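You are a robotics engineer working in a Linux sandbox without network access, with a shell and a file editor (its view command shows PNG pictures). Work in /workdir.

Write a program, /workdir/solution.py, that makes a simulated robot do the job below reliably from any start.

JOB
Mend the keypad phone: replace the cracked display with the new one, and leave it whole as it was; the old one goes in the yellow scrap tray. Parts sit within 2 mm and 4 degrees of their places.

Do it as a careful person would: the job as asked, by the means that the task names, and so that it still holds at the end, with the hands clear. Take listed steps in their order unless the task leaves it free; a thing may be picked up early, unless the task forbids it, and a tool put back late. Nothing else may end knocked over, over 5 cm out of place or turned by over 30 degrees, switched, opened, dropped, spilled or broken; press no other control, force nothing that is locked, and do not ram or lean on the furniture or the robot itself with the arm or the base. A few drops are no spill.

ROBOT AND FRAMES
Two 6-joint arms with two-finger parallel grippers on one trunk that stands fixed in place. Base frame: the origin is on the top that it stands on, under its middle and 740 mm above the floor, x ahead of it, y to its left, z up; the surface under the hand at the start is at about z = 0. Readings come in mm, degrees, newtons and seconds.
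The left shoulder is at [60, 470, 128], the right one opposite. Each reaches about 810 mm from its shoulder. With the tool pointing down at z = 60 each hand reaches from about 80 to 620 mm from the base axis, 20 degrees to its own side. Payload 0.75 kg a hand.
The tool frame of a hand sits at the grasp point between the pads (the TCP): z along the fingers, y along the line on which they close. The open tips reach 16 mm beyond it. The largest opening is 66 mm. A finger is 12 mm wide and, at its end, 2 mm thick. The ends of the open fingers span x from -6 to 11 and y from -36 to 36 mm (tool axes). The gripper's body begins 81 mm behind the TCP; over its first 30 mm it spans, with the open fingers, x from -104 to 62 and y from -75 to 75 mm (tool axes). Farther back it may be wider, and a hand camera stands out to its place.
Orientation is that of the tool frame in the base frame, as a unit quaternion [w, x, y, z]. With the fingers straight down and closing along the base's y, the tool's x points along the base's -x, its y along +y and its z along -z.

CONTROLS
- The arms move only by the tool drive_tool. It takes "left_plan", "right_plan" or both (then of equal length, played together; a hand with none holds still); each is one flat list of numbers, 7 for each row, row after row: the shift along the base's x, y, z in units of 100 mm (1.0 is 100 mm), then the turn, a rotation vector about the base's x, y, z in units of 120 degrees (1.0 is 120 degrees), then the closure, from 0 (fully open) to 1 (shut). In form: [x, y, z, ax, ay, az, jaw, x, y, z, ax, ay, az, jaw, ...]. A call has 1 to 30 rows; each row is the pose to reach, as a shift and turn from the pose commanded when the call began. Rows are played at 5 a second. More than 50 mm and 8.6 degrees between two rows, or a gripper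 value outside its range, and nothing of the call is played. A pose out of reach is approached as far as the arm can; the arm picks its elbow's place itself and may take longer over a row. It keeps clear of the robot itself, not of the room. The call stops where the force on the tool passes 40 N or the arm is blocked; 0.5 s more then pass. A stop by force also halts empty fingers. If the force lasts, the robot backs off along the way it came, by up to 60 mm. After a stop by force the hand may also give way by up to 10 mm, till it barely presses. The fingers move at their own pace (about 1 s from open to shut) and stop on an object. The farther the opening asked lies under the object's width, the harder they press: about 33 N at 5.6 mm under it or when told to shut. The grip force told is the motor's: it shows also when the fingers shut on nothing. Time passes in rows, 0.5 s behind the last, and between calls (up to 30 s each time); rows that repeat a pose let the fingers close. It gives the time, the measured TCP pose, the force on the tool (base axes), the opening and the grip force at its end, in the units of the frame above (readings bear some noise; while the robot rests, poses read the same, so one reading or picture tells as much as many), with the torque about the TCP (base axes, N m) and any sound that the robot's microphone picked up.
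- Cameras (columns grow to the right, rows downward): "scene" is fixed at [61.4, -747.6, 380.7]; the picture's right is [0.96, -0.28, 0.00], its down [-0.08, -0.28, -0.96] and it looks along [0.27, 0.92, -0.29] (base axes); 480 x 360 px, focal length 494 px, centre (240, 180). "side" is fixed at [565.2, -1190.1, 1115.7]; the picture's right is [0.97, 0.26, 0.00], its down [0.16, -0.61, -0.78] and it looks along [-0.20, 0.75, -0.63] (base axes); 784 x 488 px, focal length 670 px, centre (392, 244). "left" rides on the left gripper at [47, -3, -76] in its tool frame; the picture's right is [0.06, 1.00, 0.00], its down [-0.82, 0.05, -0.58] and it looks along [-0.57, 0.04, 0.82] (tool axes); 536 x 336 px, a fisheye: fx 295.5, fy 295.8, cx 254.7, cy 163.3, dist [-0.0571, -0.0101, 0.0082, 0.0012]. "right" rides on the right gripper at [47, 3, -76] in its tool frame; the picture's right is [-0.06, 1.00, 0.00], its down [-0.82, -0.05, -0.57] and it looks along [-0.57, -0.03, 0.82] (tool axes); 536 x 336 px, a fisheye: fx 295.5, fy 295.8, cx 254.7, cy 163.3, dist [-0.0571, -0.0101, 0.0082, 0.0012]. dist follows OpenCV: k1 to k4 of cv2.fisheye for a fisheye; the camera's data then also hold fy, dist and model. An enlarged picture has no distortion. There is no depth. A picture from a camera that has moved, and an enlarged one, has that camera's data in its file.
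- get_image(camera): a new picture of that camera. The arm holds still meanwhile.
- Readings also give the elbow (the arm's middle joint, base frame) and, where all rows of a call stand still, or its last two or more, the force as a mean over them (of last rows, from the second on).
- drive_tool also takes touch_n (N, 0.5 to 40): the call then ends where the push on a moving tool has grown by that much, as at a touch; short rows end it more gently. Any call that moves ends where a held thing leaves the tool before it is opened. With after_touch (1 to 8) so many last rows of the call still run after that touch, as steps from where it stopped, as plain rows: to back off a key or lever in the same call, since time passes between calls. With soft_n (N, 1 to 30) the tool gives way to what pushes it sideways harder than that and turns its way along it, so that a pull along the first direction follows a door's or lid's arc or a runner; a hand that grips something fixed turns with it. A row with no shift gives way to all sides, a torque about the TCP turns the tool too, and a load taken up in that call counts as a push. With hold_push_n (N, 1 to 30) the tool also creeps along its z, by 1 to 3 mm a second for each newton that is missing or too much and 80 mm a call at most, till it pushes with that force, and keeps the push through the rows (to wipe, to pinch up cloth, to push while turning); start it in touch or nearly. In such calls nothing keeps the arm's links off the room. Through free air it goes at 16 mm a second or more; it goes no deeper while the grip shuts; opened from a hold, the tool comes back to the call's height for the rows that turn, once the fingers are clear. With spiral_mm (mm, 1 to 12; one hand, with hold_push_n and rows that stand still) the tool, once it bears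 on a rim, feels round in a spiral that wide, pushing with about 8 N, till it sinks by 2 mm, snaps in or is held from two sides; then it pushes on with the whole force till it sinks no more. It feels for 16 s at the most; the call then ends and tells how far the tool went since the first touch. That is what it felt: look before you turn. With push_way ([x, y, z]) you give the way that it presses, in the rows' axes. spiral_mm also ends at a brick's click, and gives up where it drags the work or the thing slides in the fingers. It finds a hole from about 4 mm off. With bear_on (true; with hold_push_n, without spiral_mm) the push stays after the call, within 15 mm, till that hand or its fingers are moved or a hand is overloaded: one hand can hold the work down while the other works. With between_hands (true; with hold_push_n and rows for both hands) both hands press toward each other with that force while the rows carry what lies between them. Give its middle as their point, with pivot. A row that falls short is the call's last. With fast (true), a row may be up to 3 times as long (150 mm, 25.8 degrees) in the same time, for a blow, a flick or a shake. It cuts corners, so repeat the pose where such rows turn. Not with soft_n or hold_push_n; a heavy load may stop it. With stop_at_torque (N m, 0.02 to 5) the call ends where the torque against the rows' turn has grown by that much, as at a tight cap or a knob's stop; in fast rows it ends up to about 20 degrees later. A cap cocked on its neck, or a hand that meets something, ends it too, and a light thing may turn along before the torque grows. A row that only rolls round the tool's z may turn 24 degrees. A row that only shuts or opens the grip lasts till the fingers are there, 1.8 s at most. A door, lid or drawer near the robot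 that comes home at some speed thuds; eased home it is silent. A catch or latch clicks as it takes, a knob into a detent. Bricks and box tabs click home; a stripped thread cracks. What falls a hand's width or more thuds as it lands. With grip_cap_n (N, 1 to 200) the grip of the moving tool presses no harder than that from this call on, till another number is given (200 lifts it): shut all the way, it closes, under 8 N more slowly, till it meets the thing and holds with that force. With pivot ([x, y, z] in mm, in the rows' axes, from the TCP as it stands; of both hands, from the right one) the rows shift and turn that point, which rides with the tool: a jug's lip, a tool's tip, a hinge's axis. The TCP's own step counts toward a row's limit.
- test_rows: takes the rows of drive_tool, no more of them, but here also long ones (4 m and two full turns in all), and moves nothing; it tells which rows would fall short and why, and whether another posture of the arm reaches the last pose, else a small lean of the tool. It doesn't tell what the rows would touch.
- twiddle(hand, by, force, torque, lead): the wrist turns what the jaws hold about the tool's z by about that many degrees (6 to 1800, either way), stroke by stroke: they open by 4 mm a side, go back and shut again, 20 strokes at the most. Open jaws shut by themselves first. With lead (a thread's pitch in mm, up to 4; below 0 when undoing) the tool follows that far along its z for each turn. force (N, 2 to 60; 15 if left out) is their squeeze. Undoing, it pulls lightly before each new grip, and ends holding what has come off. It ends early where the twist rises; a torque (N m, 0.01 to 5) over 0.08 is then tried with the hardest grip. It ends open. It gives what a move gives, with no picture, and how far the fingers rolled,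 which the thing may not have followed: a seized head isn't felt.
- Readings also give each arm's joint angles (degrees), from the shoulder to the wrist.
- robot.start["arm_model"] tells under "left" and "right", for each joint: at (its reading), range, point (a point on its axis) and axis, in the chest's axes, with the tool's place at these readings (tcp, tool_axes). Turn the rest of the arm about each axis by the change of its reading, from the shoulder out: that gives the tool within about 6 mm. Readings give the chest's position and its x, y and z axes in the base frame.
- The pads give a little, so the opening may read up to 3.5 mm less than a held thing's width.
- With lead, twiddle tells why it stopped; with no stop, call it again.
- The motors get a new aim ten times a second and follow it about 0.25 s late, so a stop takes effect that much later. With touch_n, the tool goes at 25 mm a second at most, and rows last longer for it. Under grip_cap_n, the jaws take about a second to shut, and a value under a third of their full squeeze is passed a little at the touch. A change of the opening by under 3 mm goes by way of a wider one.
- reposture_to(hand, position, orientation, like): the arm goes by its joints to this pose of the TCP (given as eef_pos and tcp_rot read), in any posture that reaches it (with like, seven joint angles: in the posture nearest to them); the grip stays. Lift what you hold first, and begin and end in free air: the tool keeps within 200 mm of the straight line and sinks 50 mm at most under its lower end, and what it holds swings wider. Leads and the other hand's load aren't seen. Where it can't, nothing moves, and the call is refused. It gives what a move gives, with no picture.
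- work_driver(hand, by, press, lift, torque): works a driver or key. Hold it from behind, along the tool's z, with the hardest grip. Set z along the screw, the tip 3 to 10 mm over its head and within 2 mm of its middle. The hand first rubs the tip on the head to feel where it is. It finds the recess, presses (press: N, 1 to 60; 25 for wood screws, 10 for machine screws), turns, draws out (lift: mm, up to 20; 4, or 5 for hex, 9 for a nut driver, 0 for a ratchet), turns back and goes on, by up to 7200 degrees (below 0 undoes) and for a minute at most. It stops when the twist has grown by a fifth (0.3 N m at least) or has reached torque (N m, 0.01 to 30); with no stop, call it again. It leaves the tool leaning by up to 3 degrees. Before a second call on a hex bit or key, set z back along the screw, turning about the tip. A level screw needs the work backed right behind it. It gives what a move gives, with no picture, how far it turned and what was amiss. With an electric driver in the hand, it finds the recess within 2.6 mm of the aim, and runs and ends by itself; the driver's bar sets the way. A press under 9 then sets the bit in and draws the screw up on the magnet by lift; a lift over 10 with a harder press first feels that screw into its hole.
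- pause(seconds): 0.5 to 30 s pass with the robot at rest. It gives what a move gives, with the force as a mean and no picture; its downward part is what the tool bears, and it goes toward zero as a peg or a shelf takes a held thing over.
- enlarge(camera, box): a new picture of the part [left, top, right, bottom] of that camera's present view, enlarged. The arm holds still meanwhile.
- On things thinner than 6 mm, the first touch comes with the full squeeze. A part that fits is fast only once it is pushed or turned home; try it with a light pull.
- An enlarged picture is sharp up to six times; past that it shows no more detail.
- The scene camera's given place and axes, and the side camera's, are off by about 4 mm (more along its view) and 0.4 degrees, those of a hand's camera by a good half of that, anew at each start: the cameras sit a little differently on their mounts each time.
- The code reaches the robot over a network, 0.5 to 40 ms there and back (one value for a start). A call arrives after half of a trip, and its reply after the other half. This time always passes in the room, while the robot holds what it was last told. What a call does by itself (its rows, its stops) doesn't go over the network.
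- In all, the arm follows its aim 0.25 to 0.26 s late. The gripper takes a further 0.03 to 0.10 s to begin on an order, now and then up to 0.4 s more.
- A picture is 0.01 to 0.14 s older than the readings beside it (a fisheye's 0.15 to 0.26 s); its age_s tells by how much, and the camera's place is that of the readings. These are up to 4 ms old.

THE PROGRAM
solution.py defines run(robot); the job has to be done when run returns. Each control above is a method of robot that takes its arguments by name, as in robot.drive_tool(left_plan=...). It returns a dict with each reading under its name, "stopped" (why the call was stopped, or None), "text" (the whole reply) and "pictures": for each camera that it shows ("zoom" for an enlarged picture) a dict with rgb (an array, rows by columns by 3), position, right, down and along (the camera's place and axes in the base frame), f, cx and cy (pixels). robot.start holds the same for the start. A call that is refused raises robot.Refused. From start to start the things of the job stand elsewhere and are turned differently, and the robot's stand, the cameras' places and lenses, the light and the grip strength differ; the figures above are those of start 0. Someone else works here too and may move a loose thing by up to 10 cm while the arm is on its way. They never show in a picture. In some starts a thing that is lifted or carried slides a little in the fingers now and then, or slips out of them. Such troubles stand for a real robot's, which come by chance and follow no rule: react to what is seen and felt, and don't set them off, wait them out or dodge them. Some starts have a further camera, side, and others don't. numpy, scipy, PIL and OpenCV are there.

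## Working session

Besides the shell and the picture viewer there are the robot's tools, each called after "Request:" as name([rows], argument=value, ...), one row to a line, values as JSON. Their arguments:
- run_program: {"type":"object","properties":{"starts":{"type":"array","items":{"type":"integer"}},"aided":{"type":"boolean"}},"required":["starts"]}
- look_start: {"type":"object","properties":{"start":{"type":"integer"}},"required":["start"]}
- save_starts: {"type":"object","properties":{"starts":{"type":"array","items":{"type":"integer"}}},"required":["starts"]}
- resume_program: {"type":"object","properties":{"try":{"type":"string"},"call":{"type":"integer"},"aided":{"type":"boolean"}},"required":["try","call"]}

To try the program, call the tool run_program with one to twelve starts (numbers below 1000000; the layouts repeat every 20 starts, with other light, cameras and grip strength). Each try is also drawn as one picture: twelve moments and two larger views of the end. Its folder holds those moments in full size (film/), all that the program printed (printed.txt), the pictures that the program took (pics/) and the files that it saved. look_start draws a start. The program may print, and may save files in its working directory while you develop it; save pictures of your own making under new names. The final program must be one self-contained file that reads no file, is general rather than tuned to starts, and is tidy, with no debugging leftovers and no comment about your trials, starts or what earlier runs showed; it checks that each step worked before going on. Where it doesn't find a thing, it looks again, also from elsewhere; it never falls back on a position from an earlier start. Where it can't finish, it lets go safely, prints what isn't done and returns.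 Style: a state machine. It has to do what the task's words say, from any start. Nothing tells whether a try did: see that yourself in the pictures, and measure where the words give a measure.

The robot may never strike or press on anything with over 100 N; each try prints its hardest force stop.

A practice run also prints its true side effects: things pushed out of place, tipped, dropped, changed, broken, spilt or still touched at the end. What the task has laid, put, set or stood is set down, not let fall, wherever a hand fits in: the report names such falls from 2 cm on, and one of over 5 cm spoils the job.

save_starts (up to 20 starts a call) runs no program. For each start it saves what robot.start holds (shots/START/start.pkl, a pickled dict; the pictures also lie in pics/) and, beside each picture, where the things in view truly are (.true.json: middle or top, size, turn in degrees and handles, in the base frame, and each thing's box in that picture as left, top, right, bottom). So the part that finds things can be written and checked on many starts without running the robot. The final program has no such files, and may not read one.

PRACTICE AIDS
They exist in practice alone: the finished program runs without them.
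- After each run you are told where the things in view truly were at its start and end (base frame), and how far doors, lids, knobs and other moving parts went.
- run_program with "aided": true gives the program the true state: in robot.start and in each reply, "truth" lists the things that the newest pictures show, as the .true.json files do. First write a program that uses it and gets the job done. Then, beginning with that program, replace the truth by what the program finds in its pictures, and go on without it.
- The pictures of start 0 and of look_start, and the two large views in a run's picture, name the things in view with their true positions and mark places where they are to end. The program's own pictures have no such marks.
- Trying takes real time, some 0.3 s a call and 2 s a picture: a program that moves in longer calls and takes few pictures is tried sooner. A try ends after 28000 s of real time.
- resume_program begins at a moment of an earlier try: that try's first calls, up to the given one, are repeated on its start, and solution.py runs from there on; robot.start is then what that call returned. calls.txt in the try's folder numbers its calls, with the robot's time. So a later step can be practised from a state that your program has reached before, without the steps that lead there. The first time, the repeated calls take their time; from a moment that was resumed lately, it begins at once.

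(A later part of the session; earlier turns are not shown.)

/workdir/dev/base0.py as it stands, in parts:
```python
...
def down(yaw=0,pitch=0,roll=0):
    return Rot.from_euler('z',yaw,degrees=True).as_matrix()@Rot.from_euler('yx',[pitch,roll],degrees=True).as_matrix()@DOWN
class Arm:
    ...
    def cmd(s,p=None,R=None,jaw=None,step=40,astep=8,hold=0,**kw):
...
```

Request:
run_program(starts=[0], aided=true)

```text
start 0: the program ran to its end; ended at 8 s after 18 calls; force stops 0; side effects: none; picture: runs/003_start0/film.png
truly, at the start (base frame, mm): new display middle [233.0, 170.0, 14.0], turned -90.0 degrees; front shell middle [263.0, -20.0, 24.0], turned -90.0 degrees; battery cover middle [263.0, -20.0, 29.0], turned -90.0 degrees; yellow scrap tray top [368.0, 195.0, 4.0], turned 90.0 degrees; scrap tray middle [368.0, 195.0, 12.0], turned -90.0 degrees; leaflet middle [580.0, -48.0, 133.0], turned -86.0 degrees; wide camera middle [335.0, -435.0, 15.0], turned -90.0 degrees; loudspeaker middle [279.0, -435.0, 15.0], turned -90.0 degrees; card reader middle [391.0, -435.0, 15.0], turned -90.0 degrees; headphone socket middle [223.0, -435.0, 16.0], turned -90.0 degrees; zoom camera middle [335.0, -493.0, 15.0], turned -90.0 degrees; camera bezel middle [391.0, -493.0, 15.0], turned -90.0 degrees; vibration motor middle [279.0, -493.0, 15.0], turned -90.0 degrees; small parts board middle [316.0, -493.0, 7.0], turned -90.0 degrees
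truly, at the end (base frame, mm): new display middle [233.0, 170.0, 14.0], turned -90.0 degrees; front shell middle [263.0, -20.0, 24.0], turned -90.0 degrees; battery cover middle [263.0, -20.0, 29.0], turned -90.0 degrees; yellow scrap tray top [368.0, 195.0, 4.0], turned 90.0 degrees; scrap tray middle [368.0, 195.0, 12.0], turned -90.0 degrees; leaflet middle [580.0, -48.0, 133.0], turned -86.0 degrees; loudspeaker middle [279.0, -435.0, 15.0], turned -90.0 degrees; wide camera middle [335.0, -435.0, 15.0], turned -90.0 degrees; card reader middle [391.0, -435.0, 15.0], turned -90.0 degrees; earpiece middle [223.0, -493.0, 15.0], turned -90.0 degrees; small parts board middle [316.0, -493.0, 7.0], turned -90.0 degrees; zoom camera middle [335.0, -493.0, 15.0], turned -90.0 degrees; camera bezel middle [391.0, -493.0, 15.0], turned -90.0 degrees
30. 230.] p-c [  0.7 -42.9  -1.6] dR [0.11 0.08 0.02] F [-2.3 -4.2 -1.2] T [ 0.08  0.03 -0.02] w 66.0 g 0.2 q [ 59.1  47.5   0.   17.  -17.4 104.3  53.1] stop None []
cmd right t 4.3 c [263. -60. 200.] p-c [  1.5 -40.9  -1.7] dR [-0.57 -0.34  0.11] F [1.7 3.4 1. ] T [-0.04 -0.01  0.06] w 66.0 g 0.0 q [61.3 12.6  0.  79.4 -0.5 88.5 61.1] stop None []
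cmd right t 7.4 c [263. -60. 120.] p-c [ -1.1 -43.1   5.8] dR [0.41 1.38 0.  ] F [0.5 0.6 1.1] T [ 0.   -0.05 -0.02] w 66.0 g 0.0 q [ 60.6  14.    0.   91.3   1.4  75.1 -29.9] stop None []
taken [{'name': 'new display', 'centre': [233.0, 170.0, 14.0], 'size': [44.0, 35.0, 4.0], 'yaw': -90.0, 'tilt': 0, 'foot_top_z': [12.0, 16.0]}, {'name': 'front shell', 'centre': [263.0, -20.0, 24.0], 'size': [112.0, 48.0, 9.0], 'yaw': -90.0, 'tilt': 0, 'foot_top_z': [20.0, 29.0]}, {'name': 'battery cover', 'centre': [263.0, -20.0, 29.0], 'size': [112.0, 48.0, 14.0], 'yaw': -90.0, 'tilt': 0, 'foot_top_z': [22.0, 36.0]}, {'name': 'yellow scrap tray', 'top': [368.0, 195.0, 4.0], 'size': [120.0, 90.0], 'yaw': 90.0}, {'name': 'scrap tray', 'centre': [368.0, 195.0, 12.0], 'size': [130.0, 100.0, 24.0], 'yaw': -90.0, 'tilt': 0, 'foot_top_z': [0.0, 24.0]}, {'name': 'leaflet', 'centre': [580.0, -48.0, 133.0], 'size': [420.0, 193.0, 265.0], 'yaw': -86.0, 'tilt': 0, 'foot_top_z': [0.0, 265.0]}, {'name': 'loudspeaker', 'centre': [279.0, -435.0, 15.0], 'size': [18.0, 13.0, 5.0], 'yaw': -90.0, 'tilt': 0, 'foot_top_z': [13.0, 18.0]}, {'name': 'wide camera', 'centre': [335.0, -435.0, 15.0], 'size': [13.0, 13.0, 4.0], 'yaw': -90.0, 'tilt': 0, 'foot_top_z': [13.0, 17.0]}, {'name': 'card reader', 'centre': [391.0, -435.0, 15.0], 'size': [22.0, 11.0, 3.0], 'yaw': -90.0, 'tilt': 0, 'foot_top_z': [13.0, 16.0]}, {'name': 'earpiece', 'centre': [223.0, -493.0, 15.0], 'size': [8.0, 13.0, 4.0], 'yaw': -90.0, 'tilt': 0, 'foot_top_z': [13.0, 17.0]}, {'name': 'zoom camera', 'centre': [335.0, -493.0, 15.0], 'size': [11.0, 11.0, 4.0], 'yaw': -90.0, 'tilt': 0, 'foot_top_z': [13.0, 17.0]}, {'name': 'small parts board', 'centre': [316.0, -493.0, 7.0], 'size': [170.0, 250.0, 13.0], 'yaw': -90.0, 'tilt': 0, 'foot_top_z': [0.0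, 13.0]}, {'name': 'camera bezel', 'centre': [391.0, -493.0, 15.0], 'size': [35.0, 20.0, 4.0], 'yaw': -90.0, 'tilt': 0, 'foot_top_z': [13.0, 17.0]}]
cmd right t 8.4 c [263. -20.  70.] p-c [ -2.2 -49.2   2. ] dR [-0.65  1.78  0.49] F [-1.9 -3.7 -1.1] T [-0.09 -0.01  0.04] w 66.0 g 0.1 q [ 62.8  23.3   0.   87.9   1.4  70.2 -28.2] stop None []
```

```bash
cd /workdir; cut -c1-400 runs/003_start0/printed.txt | head -30; ls runs/003_start0/pics | grep png; cat > dev/mont.py <<'EOF'
import cv2,numpy as np,sys,glob
def mont(fs,cols=3,out='v/a.png',W=None,rot=False,label=True):
    ims=[cv2.imread(f) if isinstance(f,str) else f for f in fs]
    if rot: ims=[im[::-1,::-1].copy() for im in ims]
    if W: ims=[cv2.resize(im,(W,int(im.shape[0]*W/im.shape[1])),interpolation=cv2.INTER_AREA if W<im.shape[1] else cv2.INTER_CUBIC) for im in ims]
    h=max(i.shape[0] for i in ims); w=max(i.shape[1] for i in ims)
    rows=(len(ims)+cols-1)//cols
    m=np.zeros((rows*h,cols*w,3),np.uint8)
    for k,im in enumerate(ims):
        r,c=divmod(k,cols); m[r*h:r*h+im.shape[0],c*w:c*w+im.shape[1]]=im
        if label and isinstance(fs[k],str): cv2.putText(m,fs[k].split('/')[-1][:-4],(c*w+3,r*h+14),0,0.5,(0,255,255),1)
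    cv2.imwrite(out,m)
if __name__=='__main__':
    import argparse
    ap=argparse.ArgumentParser(); ap.add_argument('f',nargs='+'); ap.add_argument('-c',type=int,default=3); ap.add_argument('-o',default='v/a.png'); ap.add_argument('-w',type=int); ap.add_argument('-r',action='store_true')
    a=ap.parse_args(); mont(a.f,a.c,a.o,a.w,a.r)
EOF
python3 dev/mont.py -r $(ls runs/003_start0/pics/*.png | grep -v 000_ | head -9)
```

```text
cmd right t 1.2 c [ 400. -120.  230.] p-c [-0.7  3.7 -6.1] dR [-0.25  0.89  0.77] F [3.4 3.6 1.9] T [-0.04  0.06  0.01] w 66.0 g 0.0 q [ 52.3  17.7   0.   69.  -15.2  81.6  52. ] stop None []
time_s: 1.2
left_eef_pos: [345.4, 235.2, 215.4]
left_tcp_rot: [-0.008, 0.002, 1.0, 0.005]
left_contact_force: [0.4, -0.3, 0.6]
left_torque: [-0.01, -0.02, 0.01]
left_gripper_width: 66.0
left_grasp_force: 0.0
left_joint angles: [39.4, 2.7, 0.0, 89.2, 0.1, 89.3, 39.2]
left_elbow: [116.9, 422.9, 424.9]
right_eef_pos: [399.3, -116.3, 223.9]
right_tcp_rot: [0.166, -0.007, 0.986, -0.001]
right_contact_force: [3.4, 3.6, 1.9]
right_torque: [-0.04, 0.06, 0.01]
right_gripper_width: 66.0
right_grasp_force: 0.0
right_joint angles: [52.3, 17.7, 0.0, 69.0, -15.2, 81.6, 52.0]
right_elbow: [151.0, -353.1, 396.0]
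right joints allow a turn about the tool's z of: [120.0, -220.0]
chest position: [0.0, 0.1, 128.1]
chest axes: [[1.0, 0.0, 0.0], [0.0, 1.0, 0.0], [0.0, 0.0, 1.0]]
1.88 times; it has an f, cx and cy of its own {'position': array([ 329.6, -114.6,  280.8]), 'right': array([0.04, 1.  , 0.01]), 'down': array([ 0.58, -0.04,  0.81]), 'along': array([ 0.81, -0.03, -0.58]), 'f': 556.0, 'cx': 239.8, 'cy': 477.7, 'age_s': 0.243, 'rgb': (536, 536, 3)}
2.09 times; it has an f, cx and cy of its own {'position': array([ 329.7, -114.6,  280.7]), 'right': array([0.04, 1.  , 0.01]), 'down': array([ 0.58, -0.04,  0.81]), 'along': array([ 0.81, -0.03, -0.58]), 'f': 618.1, 'cx': 240.4, 'cy': 220.8, 'age_s': 0.239, 'rgb': (536, 536, 3)}
1.85 times; it has an f, cx and cy of its own {'position': array([ 329.8, -114.7,  280.7]), 'right': array([0.04, 1.  , 0.01]), 'down': array([ 0.58, -0.04,  0.81]), 'along': array([ 0.81, -0.03, -0.58]), 'f': 545.9, 'cx': 239.8, 'cy': 40.4, 'age_s': 0.216, 'rgb': (536, 536, 3)}
cmd right t 2.6 c [400.  30. 230.] p-c [  0.7 -42.9  -1.6] dR [0.11 0.08 0.02] F [-2.3 -4.2 -1.2] T [ 0.08  0.03 -0.02] w 66.0 g 0.2 q [ 59.1  47.5   0.   17.  -17.4 104.3  53.1] stop None []
cmd right t 4.3 c [263. -60. 200.] p-c [  1.5 -40.9  -1.7] dR [-0.57 -0.34  0.11] F [1.7 3.4 1. ] T [-0.04 -0.01  0.06] w 66.0 g 0.0 q [61.3 12.6  0.  79.4 -0.5 88.5 61.1] stop None []
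cmd right t 7.4 c [263. -60. 120.] p-c [ -1.1 -43.1   5.8] dR [0.41 1.38 0.  ] F [0.5 0.6 1.1] T [ 0.   -0.05 -0.02] w 66.0 g 0.0 q [ 60.6  14.    0.   91.3   1.4  75.1 -29.9] stop None []
taken [{'name': 'new display', 'centre': [233.0, 170.0, 14.0], 'size': [44.0, 35.0, 4.0], 'yaw': -90.0, 'tilt': 0, 'foot_top_z': [12.0, 16.0]}, {'name': 'front shell', 'centre': [263.0, -20.0, 24.0], 'size': [112.0, 48.0, 9.0], 'yaw': -90.0, 'tilt': 0, 'foot_top_z': [20.0, 29.0]}, {'name': 'battery cover', 'centre': [263.0, -20.0, 29.0], 'size': [112.0, 48.0, 14.0], 'yaw': -90.0, 'tilt': 0, 'foot_
cmd right t 8.4 c [263. -20.  70.] p-c [ -2.2 -49.2   2. ] dR [-0.65  1.78  0.49] F [-1.9 -3.7 -1.1] T [-0.09 -0.01  0.04] w 66.0 g 0.1 q [ 62.8  23.3   0.   87.9   1.4  70.2 -28.2] stop None []
000_left.png
000_right.png
000_scene.png
000_side.png
002_right.png
003_zoom.png
004_zoom.png
005_zoom.png
007_right.png
008_zoom.png
009_zoom.png
010_zoom.png
014_right.png
015_scene.png
017_right.png
018_zoom.png
019_scene.png
```

View /workdir/v/a.png

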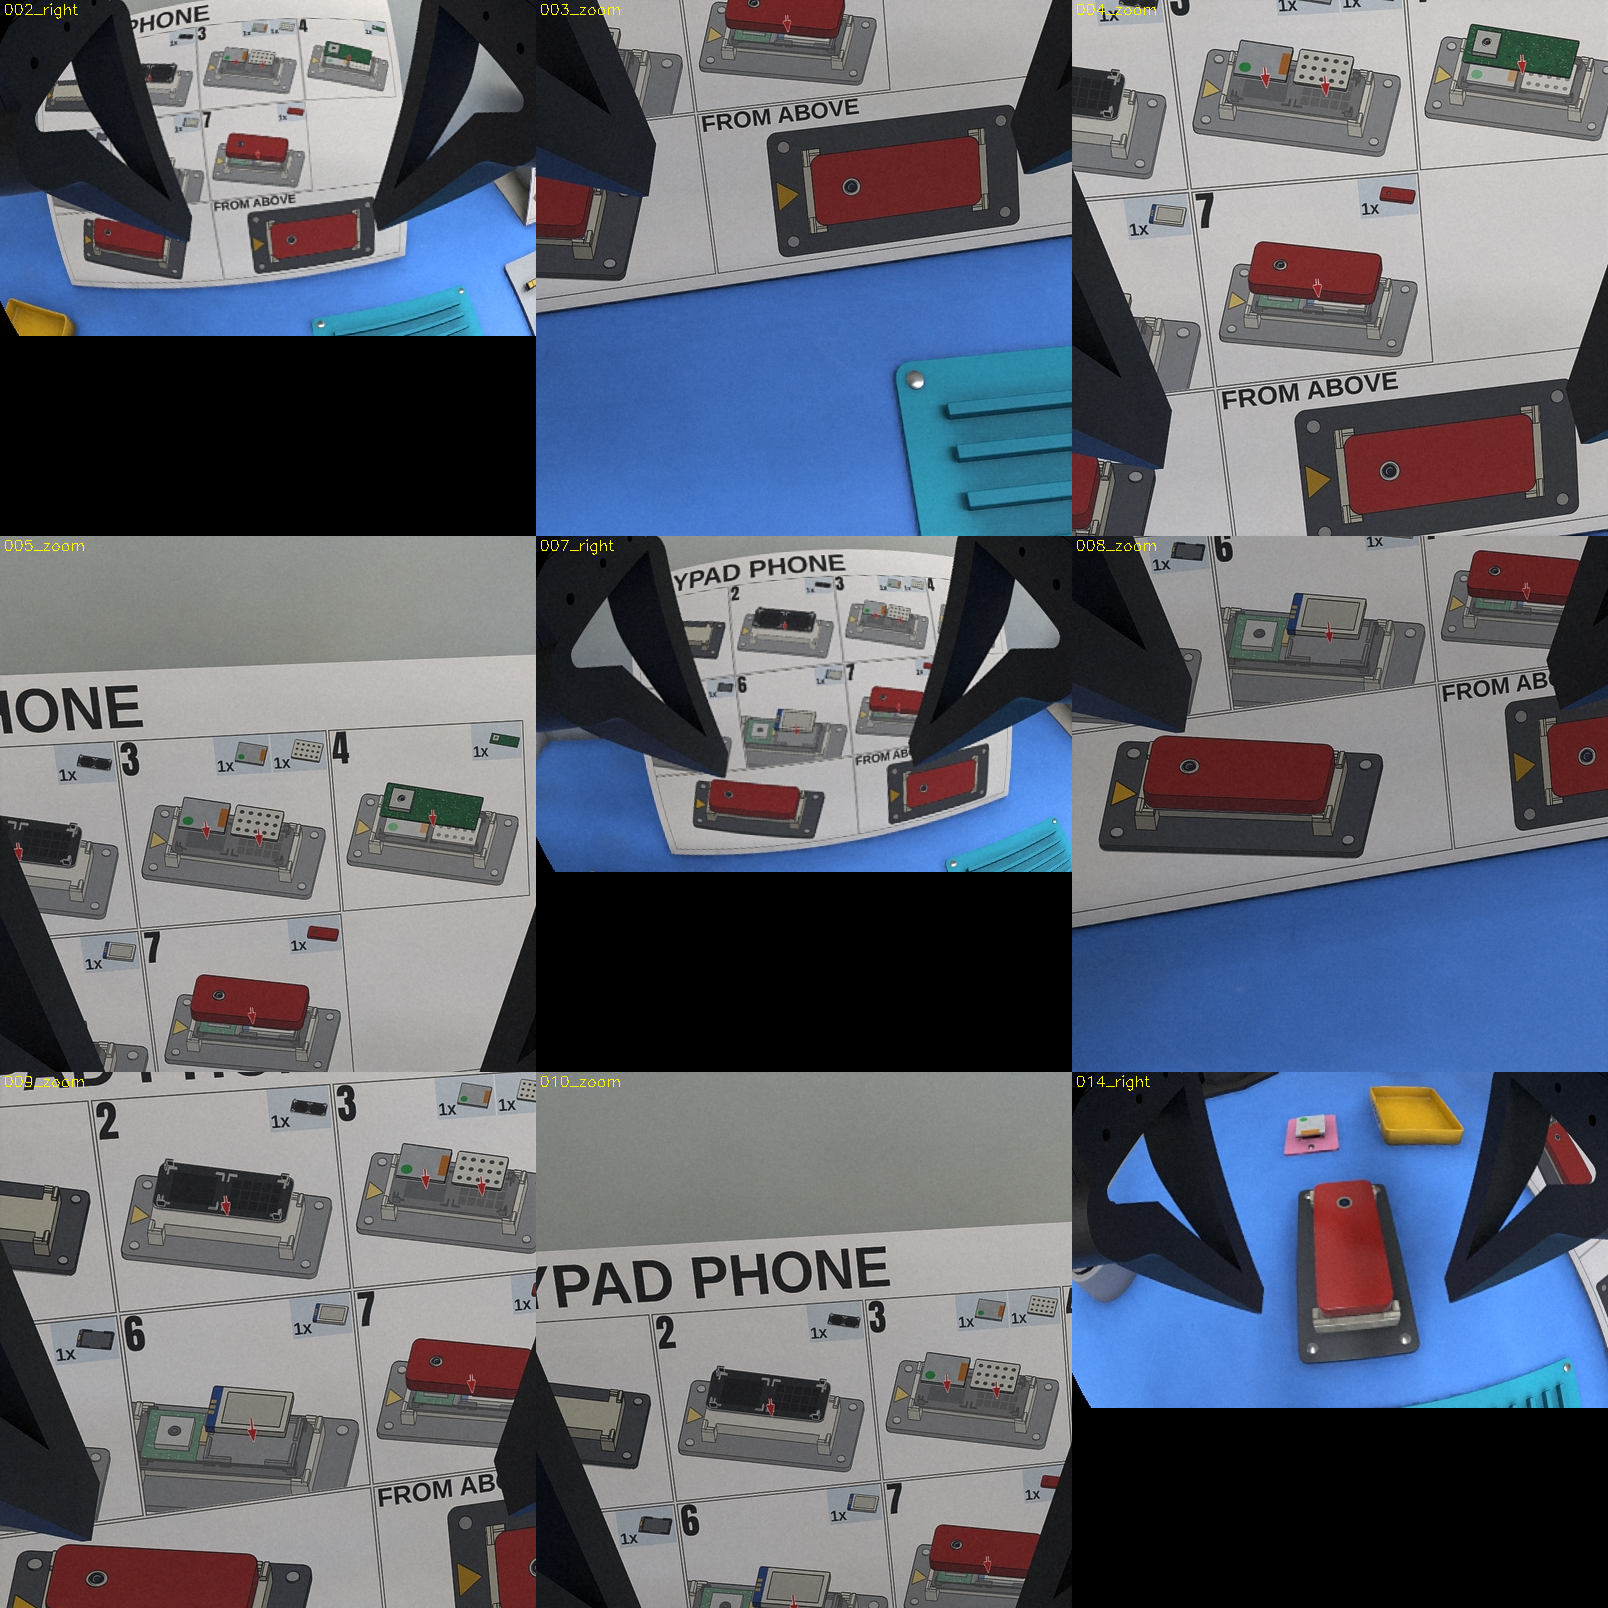

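```bash
cd /workdir; python3 dev/mont.py -c 2 runs/003_start0/pics/017_right.png runs/003_start0/pics/018_zoom.png runs/003_start0/pics/019_scene.png runs/003_start0/film/11*.png; cat runs/003_start0/pics/018_zoom.json
```

```text
{"position": [260.3, -115.8, 148.7], "right": [-0.9981, 0.0536, 0.0308], "down": [0.0616, 0.8226, 0.5653], "along": [0.0051, 0.5661, -0.8244], "f": 456.8, "cx": 255.1, "cy": 378.0, "age_s": 0.227}
```

View /workdir/v/a.png

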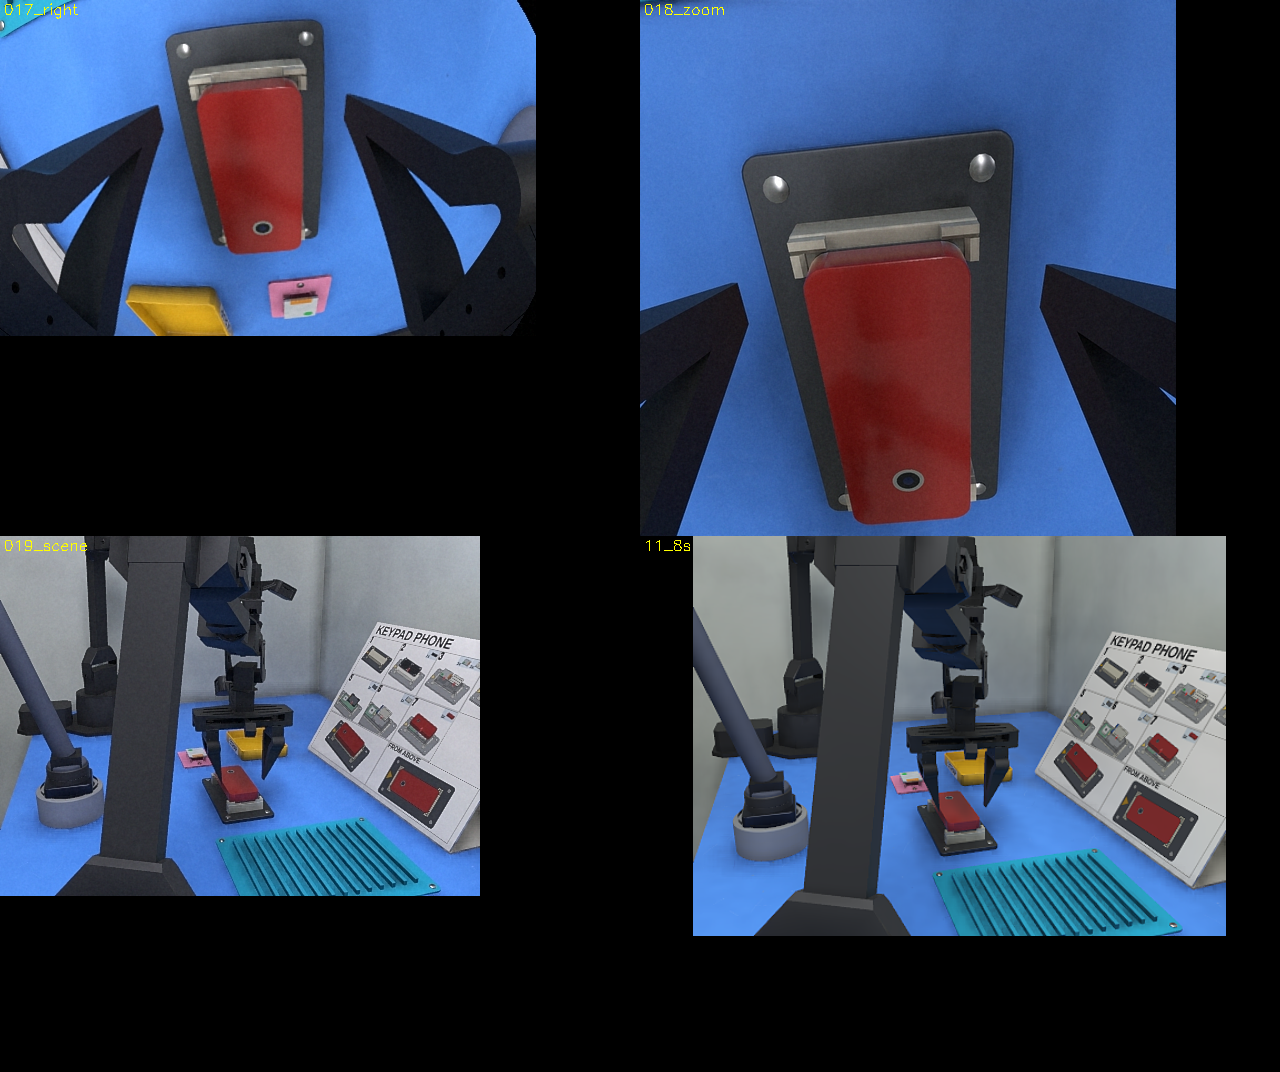

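```bash
cd /workdir; cat >> dev/base0.py <<'EOF'
    def go(s,p,R=None,it=2,**kw):
        p=np.array(p,float); R=s.R if R is None else R
        for k in range(it):
            dR=R@s.R.T
            s.cmd(s.cp+p-s.p,dR@s.cR,**kw)
            if np.linalg.norm(p-s.p)<1: break
        print('   at',s.p,'err',s.p-p)
    def rel(s,d,**kw):
        return s.cmd(s.cp+np.array(d,float),**kw)
    def look(s,box=(120,60,400,300)):
        r=s.robot.enlarge(camera=s.side,box=list(box)); return r
def truth(r,names=('display','shell','cover','batter','board','frame','key','mat','hold','tray','chassis')):
    for t in r.get('truth',[]):
        if any(n in t['name'] for n in names) and 'small' not in t['name']: print('     T',t['name'],t.get('centre',t.get('top')),t['size'],t['yaw'],t.get('tilt'),t.get('foot_top_z'),{k:v for k,v in t.items() if k not in ('name','centre','top','size','yaw','tilt','foot_top_z','box')})
EOF
cat dev/base0.py > solution.py; cat >> solution.py <<'EOF'
def run(robot):
    R=Arm(robot,'right'); L=Arm(robot,'left')
    R.go([263,-20,120],down(90))
    R.go([263,-20,70],down(90))
    R.look()
    R.go([263,-20,43],down(90),it=3)
    R.look()
    robot.enlarge(camera='scene',box=[190,200,310,290])
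    r=R.cmd(jaw=1.,grip_cap_n=20); print(r['text'][-300:])
    R.look()
    for k in range(5):
        r=R.rel([0,0,5]); print(r['text'][-100:])
    r=robot.enlarge(camera='scene',box=[190,200,310,290]); truth(r)
    R.rel([0,0,50])
    r=robot.enlarge(camera='scene',box=[190,200,310,290]); truth(r)
    r=R.look(); truth(r)
EOF
```

```text
(no output)
```

Request:
run_program(starts=[0], aided=true)

```text
start 0: the program ran to its end; ended at 12 s after 19 calls; force stops 0; side effects: kp cover is still touched; picture: runs/004_start0/film.png
truly, at the start (base frame, mm): new display middle [233.0, 170.0, 14.0], turned -90.0 degrees; front shell middle [263.0, -20.0, 24.0], turned -90.0 degrees; battery cover middle [263.0, -20.0, 29.0], turned -90.0 degrees; yellow scrap tray top [368.0, 195.0, 4.0], turned 90.0 degrees; scrap tray middle [368.0, 195.0, 12.0], turned -90.0 degrees; leaflet middle [580.0, -48.0, 133.0], turned -86.0 degrees; wide camera middle [335.0, -435.0, 15.0], turned -90.0 degrees; loudspeaker middle [279.0, -435.0, 15.0], turned -90.0 degrees; card reader middle [391.0, -435.0, 15.0], turned -90.0 degrees; headphone socket middle [223.0, -435.0, 16.0], turned -90.0 degrees; zoom camera middle [335.0, -493.0, 15.0], turned -90.0 degrees; camera bezel middle [391.0, -493.0, 15.0], turned -90.0 degrees; vibration motor middle [279.0, -493.0, 15.0], turned -90.0 degrees; small parts board middle [316.0, -493.0, 7.0], turned -90.0 degrees
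truly, at the end (base frame, mm): new display middle [233.0, 170.0, 14.0], turned -90.0 degrees; circuit board middle [263.0, -20.0, 29.0], turned -90.0 degrees; block battery middle [263.0, -40.0, 31.0], turned -90.0 degrees; front shell middle [263.0, -20.0, 24.0], turned -90.0 degrees; battery frame middle [263.0, -38.0, 30.0], turned -90.0 degrees; battery cover middle [260.0, -20.0, 85.0], turned -92.0 degrees; yellow scrap tray top [368.0, 195.0, 4.0], turned 90.0 degrees; scrap tray middle [368.0, 195.0, 12.0], turned -90.0 degrees; leaflet middle [580.0, -48.0, 133.0], turned -86.0 degrees; loudspeaker middle [279.0, -435.0, 15.0], turned -90.0 degrees; wide camera middle [335.0, -435.0, 15.0], turned -90.0 degrees; card reader middle [391.0, -435.0, 15.0], turned -90.0 degrees
0.11 -0.02] w 47.2 g 18.1 q [ 65.7  32.8   0.   76.9  -0.2  71.3 -24. ] stop None []
0]
chest position: [0.0, 0.1, 128.1]
chest axes: [[1.0, 0.0, 0.0], [0.0, 1.0, 0.0], [0.0, 0.0, 1.0]]
cmd right t 11.2 c [262.5 -17.9  62.4] p-c [  0.5  -4.3 -12.2] dR [-0.95  1.95 -0.02] F [ 2.2  4.9 -4.9] T [ 0.04 -0.08  0.01] w 47.2 g 17.5 q [ 65.7  32.8   0.   76.3  -0.2  72.1 -24. ] stop None []
0]
chest position: [0.0, 0.1, 128.1]
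chest axes: [[1.0, 0.0, 0.0], [0.0, 1.0, 0.0], [0.0, 0.0, 1.0]]
     T new display [233.0, 170.0, 14.0] [44.0, 35.0, 4.0] -90.0 0 [12.0, 16.0] {}
     T keypad [263.0, -45.0, 24.0] [46.0, 35.0, 4.0] -90.0 0 [22.0, 26.0] {}
     T circuit board [263.0, -20.0, 29.0] [100.0, 41.0, 6.0] -90.0 0 [26.0, 32.0] {}
     T front shell [263.0, -20.0, 24.0] [112.0, 48.0, 9.0] -90.0 0 [20.0, 29.0] {}
     T battery frame [263.0, -38.0, 30.0] [64.0, 41.0, 4.0] -90.0 0 [28.0, 32.0] {}
     T battery cover [262.0, -21.0, 37.0] [112.0, 48.0, 14.0] -91.0 5 [25.0, 49.0] {}
     T yellow scrap tray [368.0, 195.0, 4.0] [120.0, 90.0] 90.0 None None {}
     T scrap tray [368.0, 195.0, 12.0] [130.0, 100.0, 24.0] -90.0 0 [0.0, 24.0] {}
cmd right t 12.1 c [262.5 -17.9 112.4] p-c [ -1.7  -4.4 -12.4] dR [-1.44  2.27  0.13] F [-0.2 -0.1 -1.3] T [ 0.02 -0.01 -0.01] w 47.1 g 17.3 q [ 65.9  30.3   0.   70.8  -0.1  80.7 -24. ] stop None []
     T new display [233.0, 170.0, 14.0] [44.0, 35.0, 4.0] -90.0 0 [12.0, 16.0] {}
     T keypad [263.0, -45.0, 24.0] [46.0, 35.0, 4.0] -90.0 0 [22.0, 26.0] {}
     T circuit board [263.0, -20.0, 29.0] [100.0, 41.0, 6.0] -90.0 0 [26.0, 32.0] {}
     T block battery [263.0, -40.0, 31.0] [52.0, 34.0, 5.0] -90.0 0 [29.0, 34.0] {}
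     T front shell [263.0, -20.0, 24.0] [112.0, 48.0, 9.0] -90.0 0 [20.0, 29.0] {}
     T battery frame [263.0, -38.0, 30.0] [64.0, 41.0, 4.0] -90.0 0 [28.0, 32.0] {}
     T battery cover [260.0, -20.0, 85.0] [112.0, 48.0, 14.0] -92.0 20 [60.0, 111.0] {}
     T yellow scrap tray [368.0, 195.0, 4.0] [120.0, 90.0] 90.0 None None {}
     T scrap tray [368.0, 195.0, 12.0] [130.0, 100.0, 24.0] -90.0 0 [0.0, 24.0] {}
     T new display [233.0, 170.0, 14.0] [44.0, 35.0, 4.0] -90.0 0 [12.0, 16.0] {}
     T front shell [263.0, -20.0, 24.0] [112.0, 48.0, 9.0] -90.0 0 [20.0, 29.0] {}
     T battery cover [260.0, -20.0, 85.0] [112.0, 48.0, 14.0] -92.0 20 [60.0, 111.0] {}
     T yellow scrap tray [368.0, 195.0, 4.0] [120.0, 90.0] 90.0 None None {}
     T scrap tray [368.0, 195.0, 12.0] [130.0, 100.0, 24.0] -90.0 0 [0.0, 24.0] {}
```

```bash
cd /workdir; grep cmd runs/004_start0/printed.txt | cut -c1-200; python3 dev/mont.py -c 3 runs/004_start0/pics/*zoom.png
```

```text
cmd right t 3.0 c [263. -20. 120.] p-c [ 1.6 -3.2  3.9] dR [-0.16  1.3  -0.49] F [-0.4 -1.8  0.8] T [-0.04 -0.02 -0.06] w 66.0 g 0.0 q [ 65.   28.8   0.   68.6   1.1  83.4 -24.7] stop None []
cmd right t 3.7 c [261.4 -16.8 116.1] p-c [ 2.3 -2.4  5.8] dR [ 0.16  1.62 -0.32] F [-0.8  0.5  1.5] T [ 0.    0.02 -0.02] w 66.0 g 0.1 q [ 65.5  28.9   0.   68.9   0.4  82.2 -24.8] stop None []
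cmd right t 4.6 c [260.7 -17.6  64.2] p-c [ 1.4 -2.3  6.5] dR [ 0.16  1.62 -0.  ] F [1.3 0.5 1.5] T [-0.01  0.03  0.04] w 66.0 g 0.1 q [ 65.8  31.    0.   75.3   0.   73.7 -24.5] stop None []
cmd right t 5.3 c [261.6 -17.7  63.5] p-c [ 0.5 -2.1  5.6] dR [0.17 1.62 0.32] F [-0.2  0.9  1.9] T [-0.02  0.09  0.05] w 66.0 g 0.0 q [ 65.8  31.1   0.   75.5   0.   73.5 -24.5] stop None []
cmd right t 6.1 c [262.5 -17.9  37.4] p-c [ 0.3 -1.8  6.3] dR [0.42 1.37 0.24] F [-0.1  0.6  1.1] T [-0.05  0.04  0.03] w 66.0 g 0.1 q [ 65.8  32.6   0.   77.9  -0.3  69.2 -24. ] stop None []
cmd right t 7.6 c [262.5 -17.9  37.4] p-c [ 1.4 -3.1  4.5] dR [ 0.1   1.38 -0.  ] F [ 0.6 -0.6  4.6] T [-0.08  0.01  0.05] w 47.4 g 18.4 q [ 65.7  32.8   0.   78.   -0.3  69.2 -24. ] stop None []
cmd right t 8.3 c [262.5 -17.9  42.4] p-c [ 1.4 -3.1 -0.4] dR [ 0.1   1.38 -0.  ] F [ 2.5  3.9 -1.1] T [ 0.11 -0.04  0.03] w 47.4 g 18.3 q [ 65.7  32.8   0.   78.   -0.3  69.2 -24. ] stop None []
cmd right t 9.1 c [262.5 -17.9  47.4] p-c [ 1.2 -3.9 -4.5] dR [-0.23  1.54 -0.01] F [ 2.7  1.9 -1.7] T [ 0.05 -0.07 -0.03] w 47.2 g 18.0 q [ 65.7  32.8   0.   77.7  -0.3  69.9 -24. ] stop None []
cmd right t 9.8 c [262.5 -17.9  52.4] p-c [ 1.2 -4.3 -7.7] dR [-0.47  1.62 -0.01] F [ 2.2  2.8 -4.3] T [ 0.08 -0.06 -0.01] w 47.2 g 18.1 q [ 65.7  32.8   0.   77.4  -0.3  70.4 -24. ] stop None []
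cmd right t 10.4 c [262.5 -17.9  57.4] p-c [  0.7  -4.4 -10.3] dR [-0.71  1.86 -0.02] F [ 2.7  5.2 -3.8] T [ 0.04 -0.11 -0.02] w 47.2 g 18.1 q [ 65.7  32.8   0.   76.9  -0.2  71.3 -24. ] stop None []
cmd right t 11.2 c [262.5 -17.9  62.4] p-c [  0.5  -4.3 -12.2] dR [-0.95  1.95 -0.02] F [ 2.2  4.9 -4.9] T [ 0.04 -0.08  0.01] w 47.2 g 17.5 q [ 65.7  32.8   0.   76.3  -0.2  72.1 -24. ] stop None []
cmd right t 12.1 c [262.5 -17.9 112.4] p-c [ -1.7  -4.4 -12.4] dR [-1.44  2.27  0.13] F [-0.2 -0.1 -1.3] T [ 0.02 -0.01 -0.01] w 47.1 g 17.3 q [ 65.9  30.3   0.   70.8  -0.1  80.7 -24. ] stop None []
```

View /workdir/v/a.png

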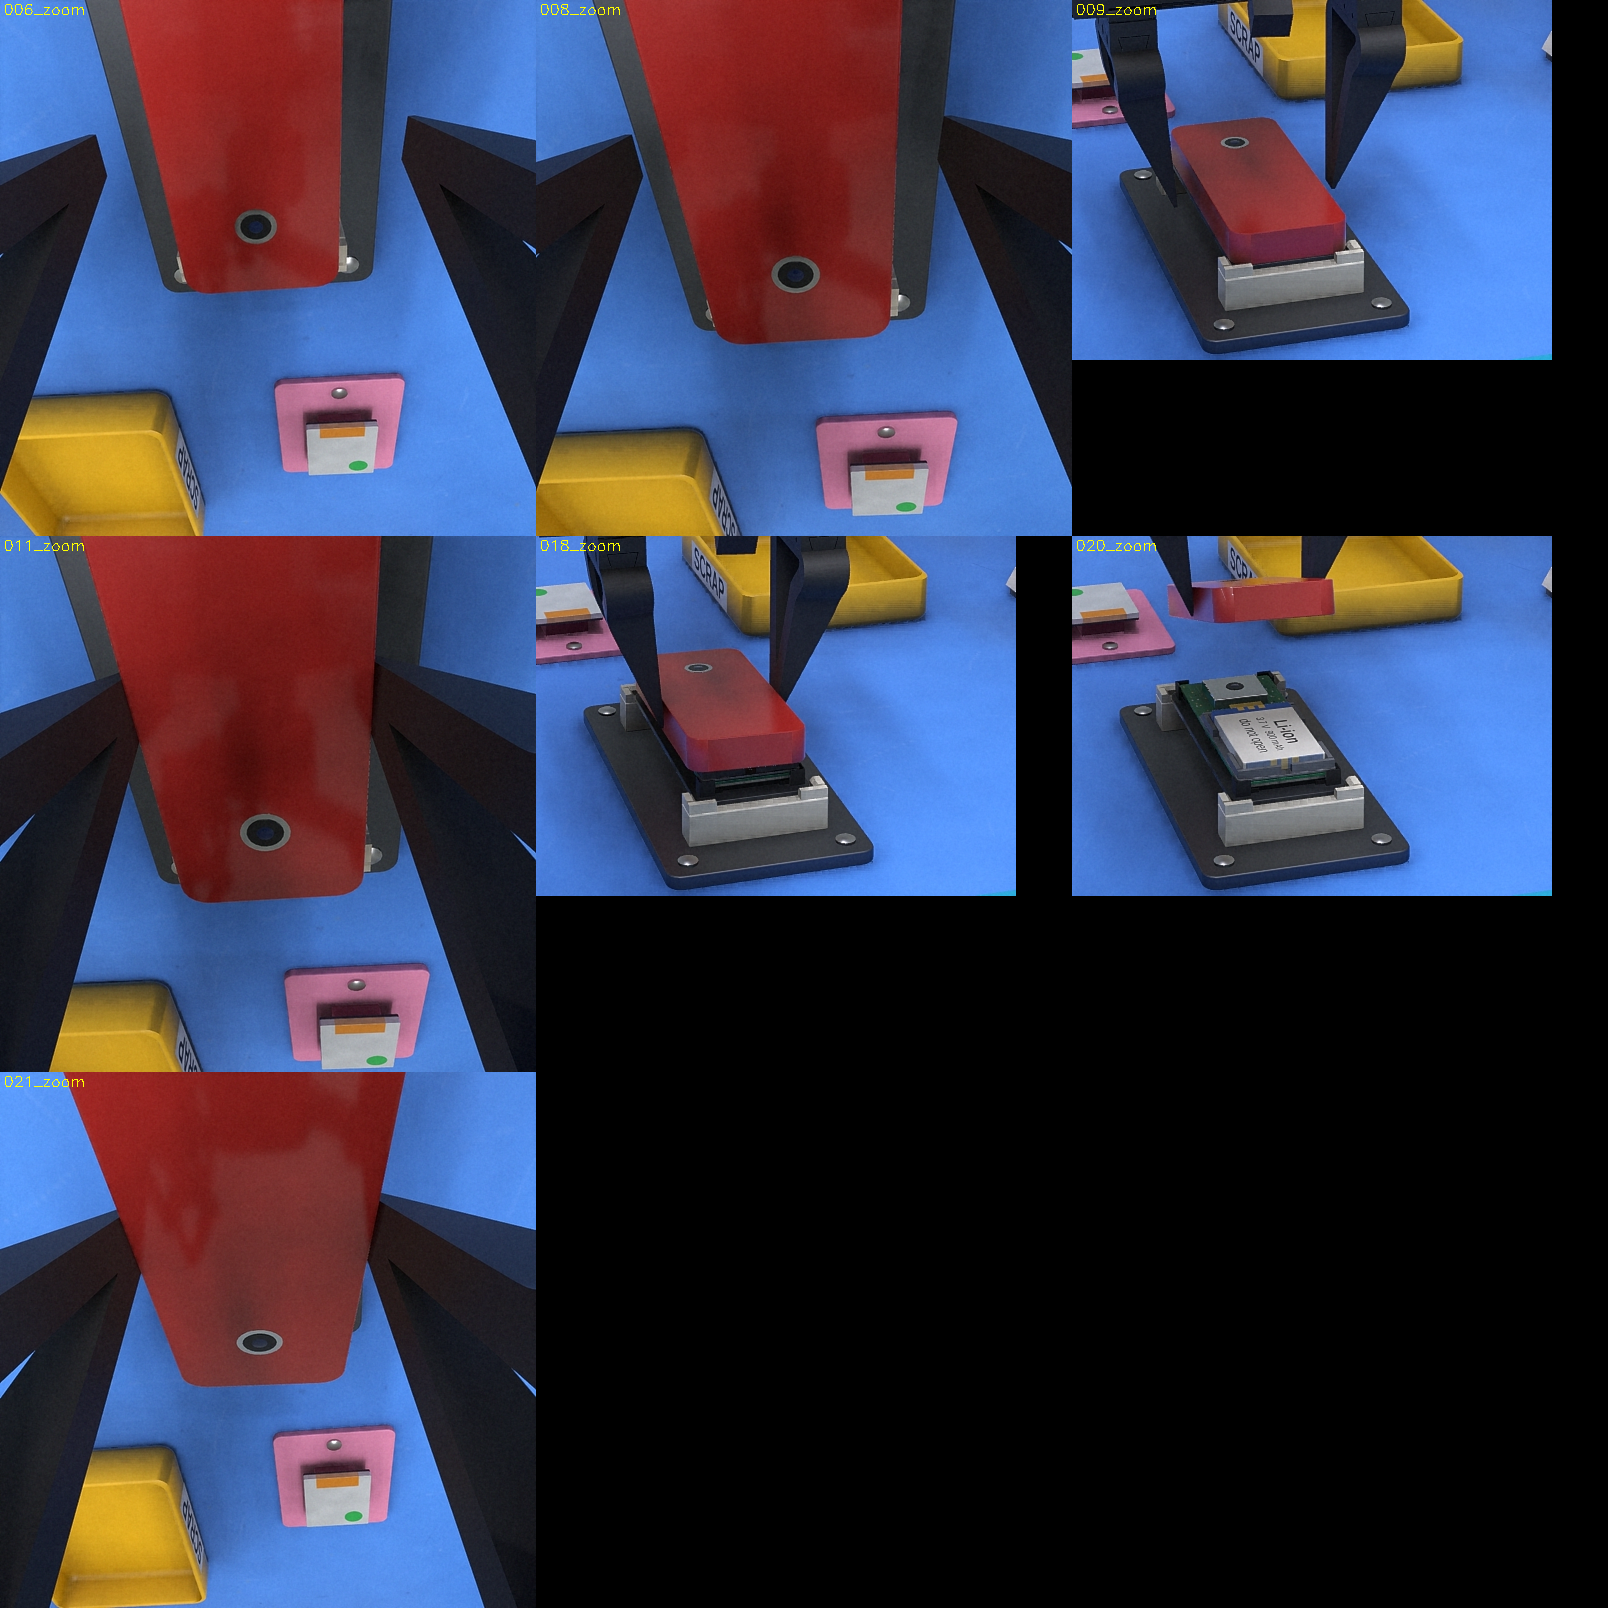

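```bash
cd /workdir; cat >> dev/base0.py <<'EOF'
IDX=[0,1,3,4,5,6]
class Kin:
    def __init__(s,start,side):
        m=start['arm_model'][side]
        s.q0=np.array(m['at'])[IDX]; s.pt=np.array(m['point'])[IDX]+np.array(start['chest position']); a=np.array(m['axis'])[IDX]; s.ax=a/np.linalg.norm(a,axis=1)[:,None]
        s.p0=np.array(m['tcp'])+np.array(start['chest position']); s.R0=Rot.from_matrix(np.array(m['tool_axes']).T).as_matrix()
    def fk(s,q,jac=False):
        R=np.eye(3); t=np.zeros(3); A=[];P=[]
        for j in range(6):
            A.append(R@s.ax[j]); P.append(R@s.pt[j]+t)
            Rj=Rot.from_rotvec(s.ax[j]*np.radians(q[j]-s.q0[j])).as_matrix()
            t=t+R@(s.pt[j]-Rj@s.pt[j]); R=R@Rj
        p=R@s.p0+t; Rt=R@s.R0
        if not jac: return p,Rt
        J=np.array([np.r_[np.cross(A[j],p-P[j])*np.pi/180,A[j]] for j in range(6)]).T
        return p,Rt,J
    def ik(s,p,R,q):
        q=np.array(q,float)
        for i in range(60):
            p1,R1,J=s.fk(q,True)
            e=np.r_[p-p1,Rot.from_matrix(R@R1.T).as_rotvec(degrees=True)]
            if np.abs(e).max()<1e-4: break
            d=np.linalg.solve(J,e); q+=d*min(1,15/np.abs(d).max())
        return q
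EOF
cat dev/base0.py > solution.py; cat >> solution.py <<'EOF'
def run(robot):
    L=Arm(robot,'left'); K=Kin(robot.start,'left'); log=[]
    L.show=lambda tag='':None
    def rec(tag,pic=False):
        d=dict(tag=tag,cp=L.cp,cR=L.cR,p=L.p,R=L.R,q=L.q,F=L.F,T=L.T,t=L.r['time_s'])
        if pic: d['pic']=L.look((110,0,400,260))['pictures']['zoom']
        log.append(d)
    rec('start')
    L.cmd([263,80,150],down(-90)); rec('a')
    L.cmd([263,35,90],down(-90)); rec('b',True)
    robot.pause(seconds=2); L.cmd(); rec('b2',True)
    qc=K.ik(L.cp,L.cR,L.q[IDX]); q0=qc.copy()
    for j in range(6):
        for d in [2.5,2.7,2.9,2.0,1,0,-1,-2,-2.5,-2.7,-2.9,-1,0]:
            qc=q0.copy(); qc[j]+=d*(1 if j<3 else 1.5)
            L.cmd(*K.fk(qc)); rec(f'j{j} {d}',d in (2.9,2.0,0,-2.9,-2,-1))
    rng=np.random.default_rng(0)
    for k in range(30):
        L.cmd(np.array([263,50,110])+rng.uniform(-1,1,3)*[60,70,30],down(-90+rng.uniform(-10,10),*rng.uniform(-5,5,2))); rec('r',True)
    pickle.dump((robot.start['arm_model'],robot.start['chest position'],log),open('log.pkl','wb'))
EOF
```

```text
(no output)
```

Request:
run_program(starts=[0])

```text
start 0: the program ran to its end; ended at 95 s after 192 calls; force stops 0; side effects: none; picture: runs/005_start0/film.png
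truly, at the start (base frame, mm): new display middle [233.0, 170.0, 14.0], turned -90.0 degrees; front shell middle [263.0, -20.0, 24.0], turned -90.0 degrees; battery cover middle [263.0, -20.0, 29.0], turned -90.0 degrees; yellow scrap tray top [368.0, 195.0, 4.0], turned 90.0 degrees; scrap tray middle [368.0, 195.0, 12.0], turned -90.0 degrees; leaflet middle [580.0, -48.0, 133.0], turned -86.0 degrees; wide camera middle [335.0, -435.0, 15.0], turned -90.0 degrees; loudspeaker middle [279.0, -435.0, 15.0], turned -90.0 degrees; card reader middle [391.0, -435.0, 15.0], turned -90.0 degrees; headphone socket middle [223.0, -435.0, 16.0], turned -90.0 degrees; zoom camera middle [335.0, -493.0, 15.0], turned -90.0 degrees; camera bezel middle [391.0, -493.0, 15.0], turned -90.0 degrees; vibration motor middle [279.0, -493.0, 15.0], turned -90.0 degrees; small parts board middle [316.0, -493.0, 7.0], turned -90.0 degrees
truly, at the end (base frame, mm): new display middle [233.0, 170.0, 14.0], turned -90.0 degrees; front shell middle [263.0, -20.0, 24.0], turned -90.0 degrees; battery cover middle [263.0, -20.0, 29.0], turned -90.0 degrees; yellow scrap tray top [368.0, 195.0, 4.0], turned 90.0 degrees; scrap tray middle [368.0, 195.0, 12.0], turned -90.0 degrees; leaflet middle [580.0, -48.0, 133.0], turned -86.0 degrees; wide camera middle [335.0, -435.0, 15.0], turned -90.0 degrees; card reader middle [391.0, -435.0, 15.0], turned -90.0 degrees; loudspeaker middle [279.0, -435.0, 15.0], turned -90.0 degrees; headphone socket middle [223.0, -435.0, 16.0], turned -90.0 degrees; zoom camera middle [335.0, -493.0, 15.0], turned -90.0 degrees; camera bezel middle [391.0, -493.0, 15.0], turned -90.0 degrees; vibration motor middle [279.0, -493.0, 15.0], turned -90.0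 degrees; small parts board middle [316.0, -493.0, 7.0], turned -90.0 degrees
```

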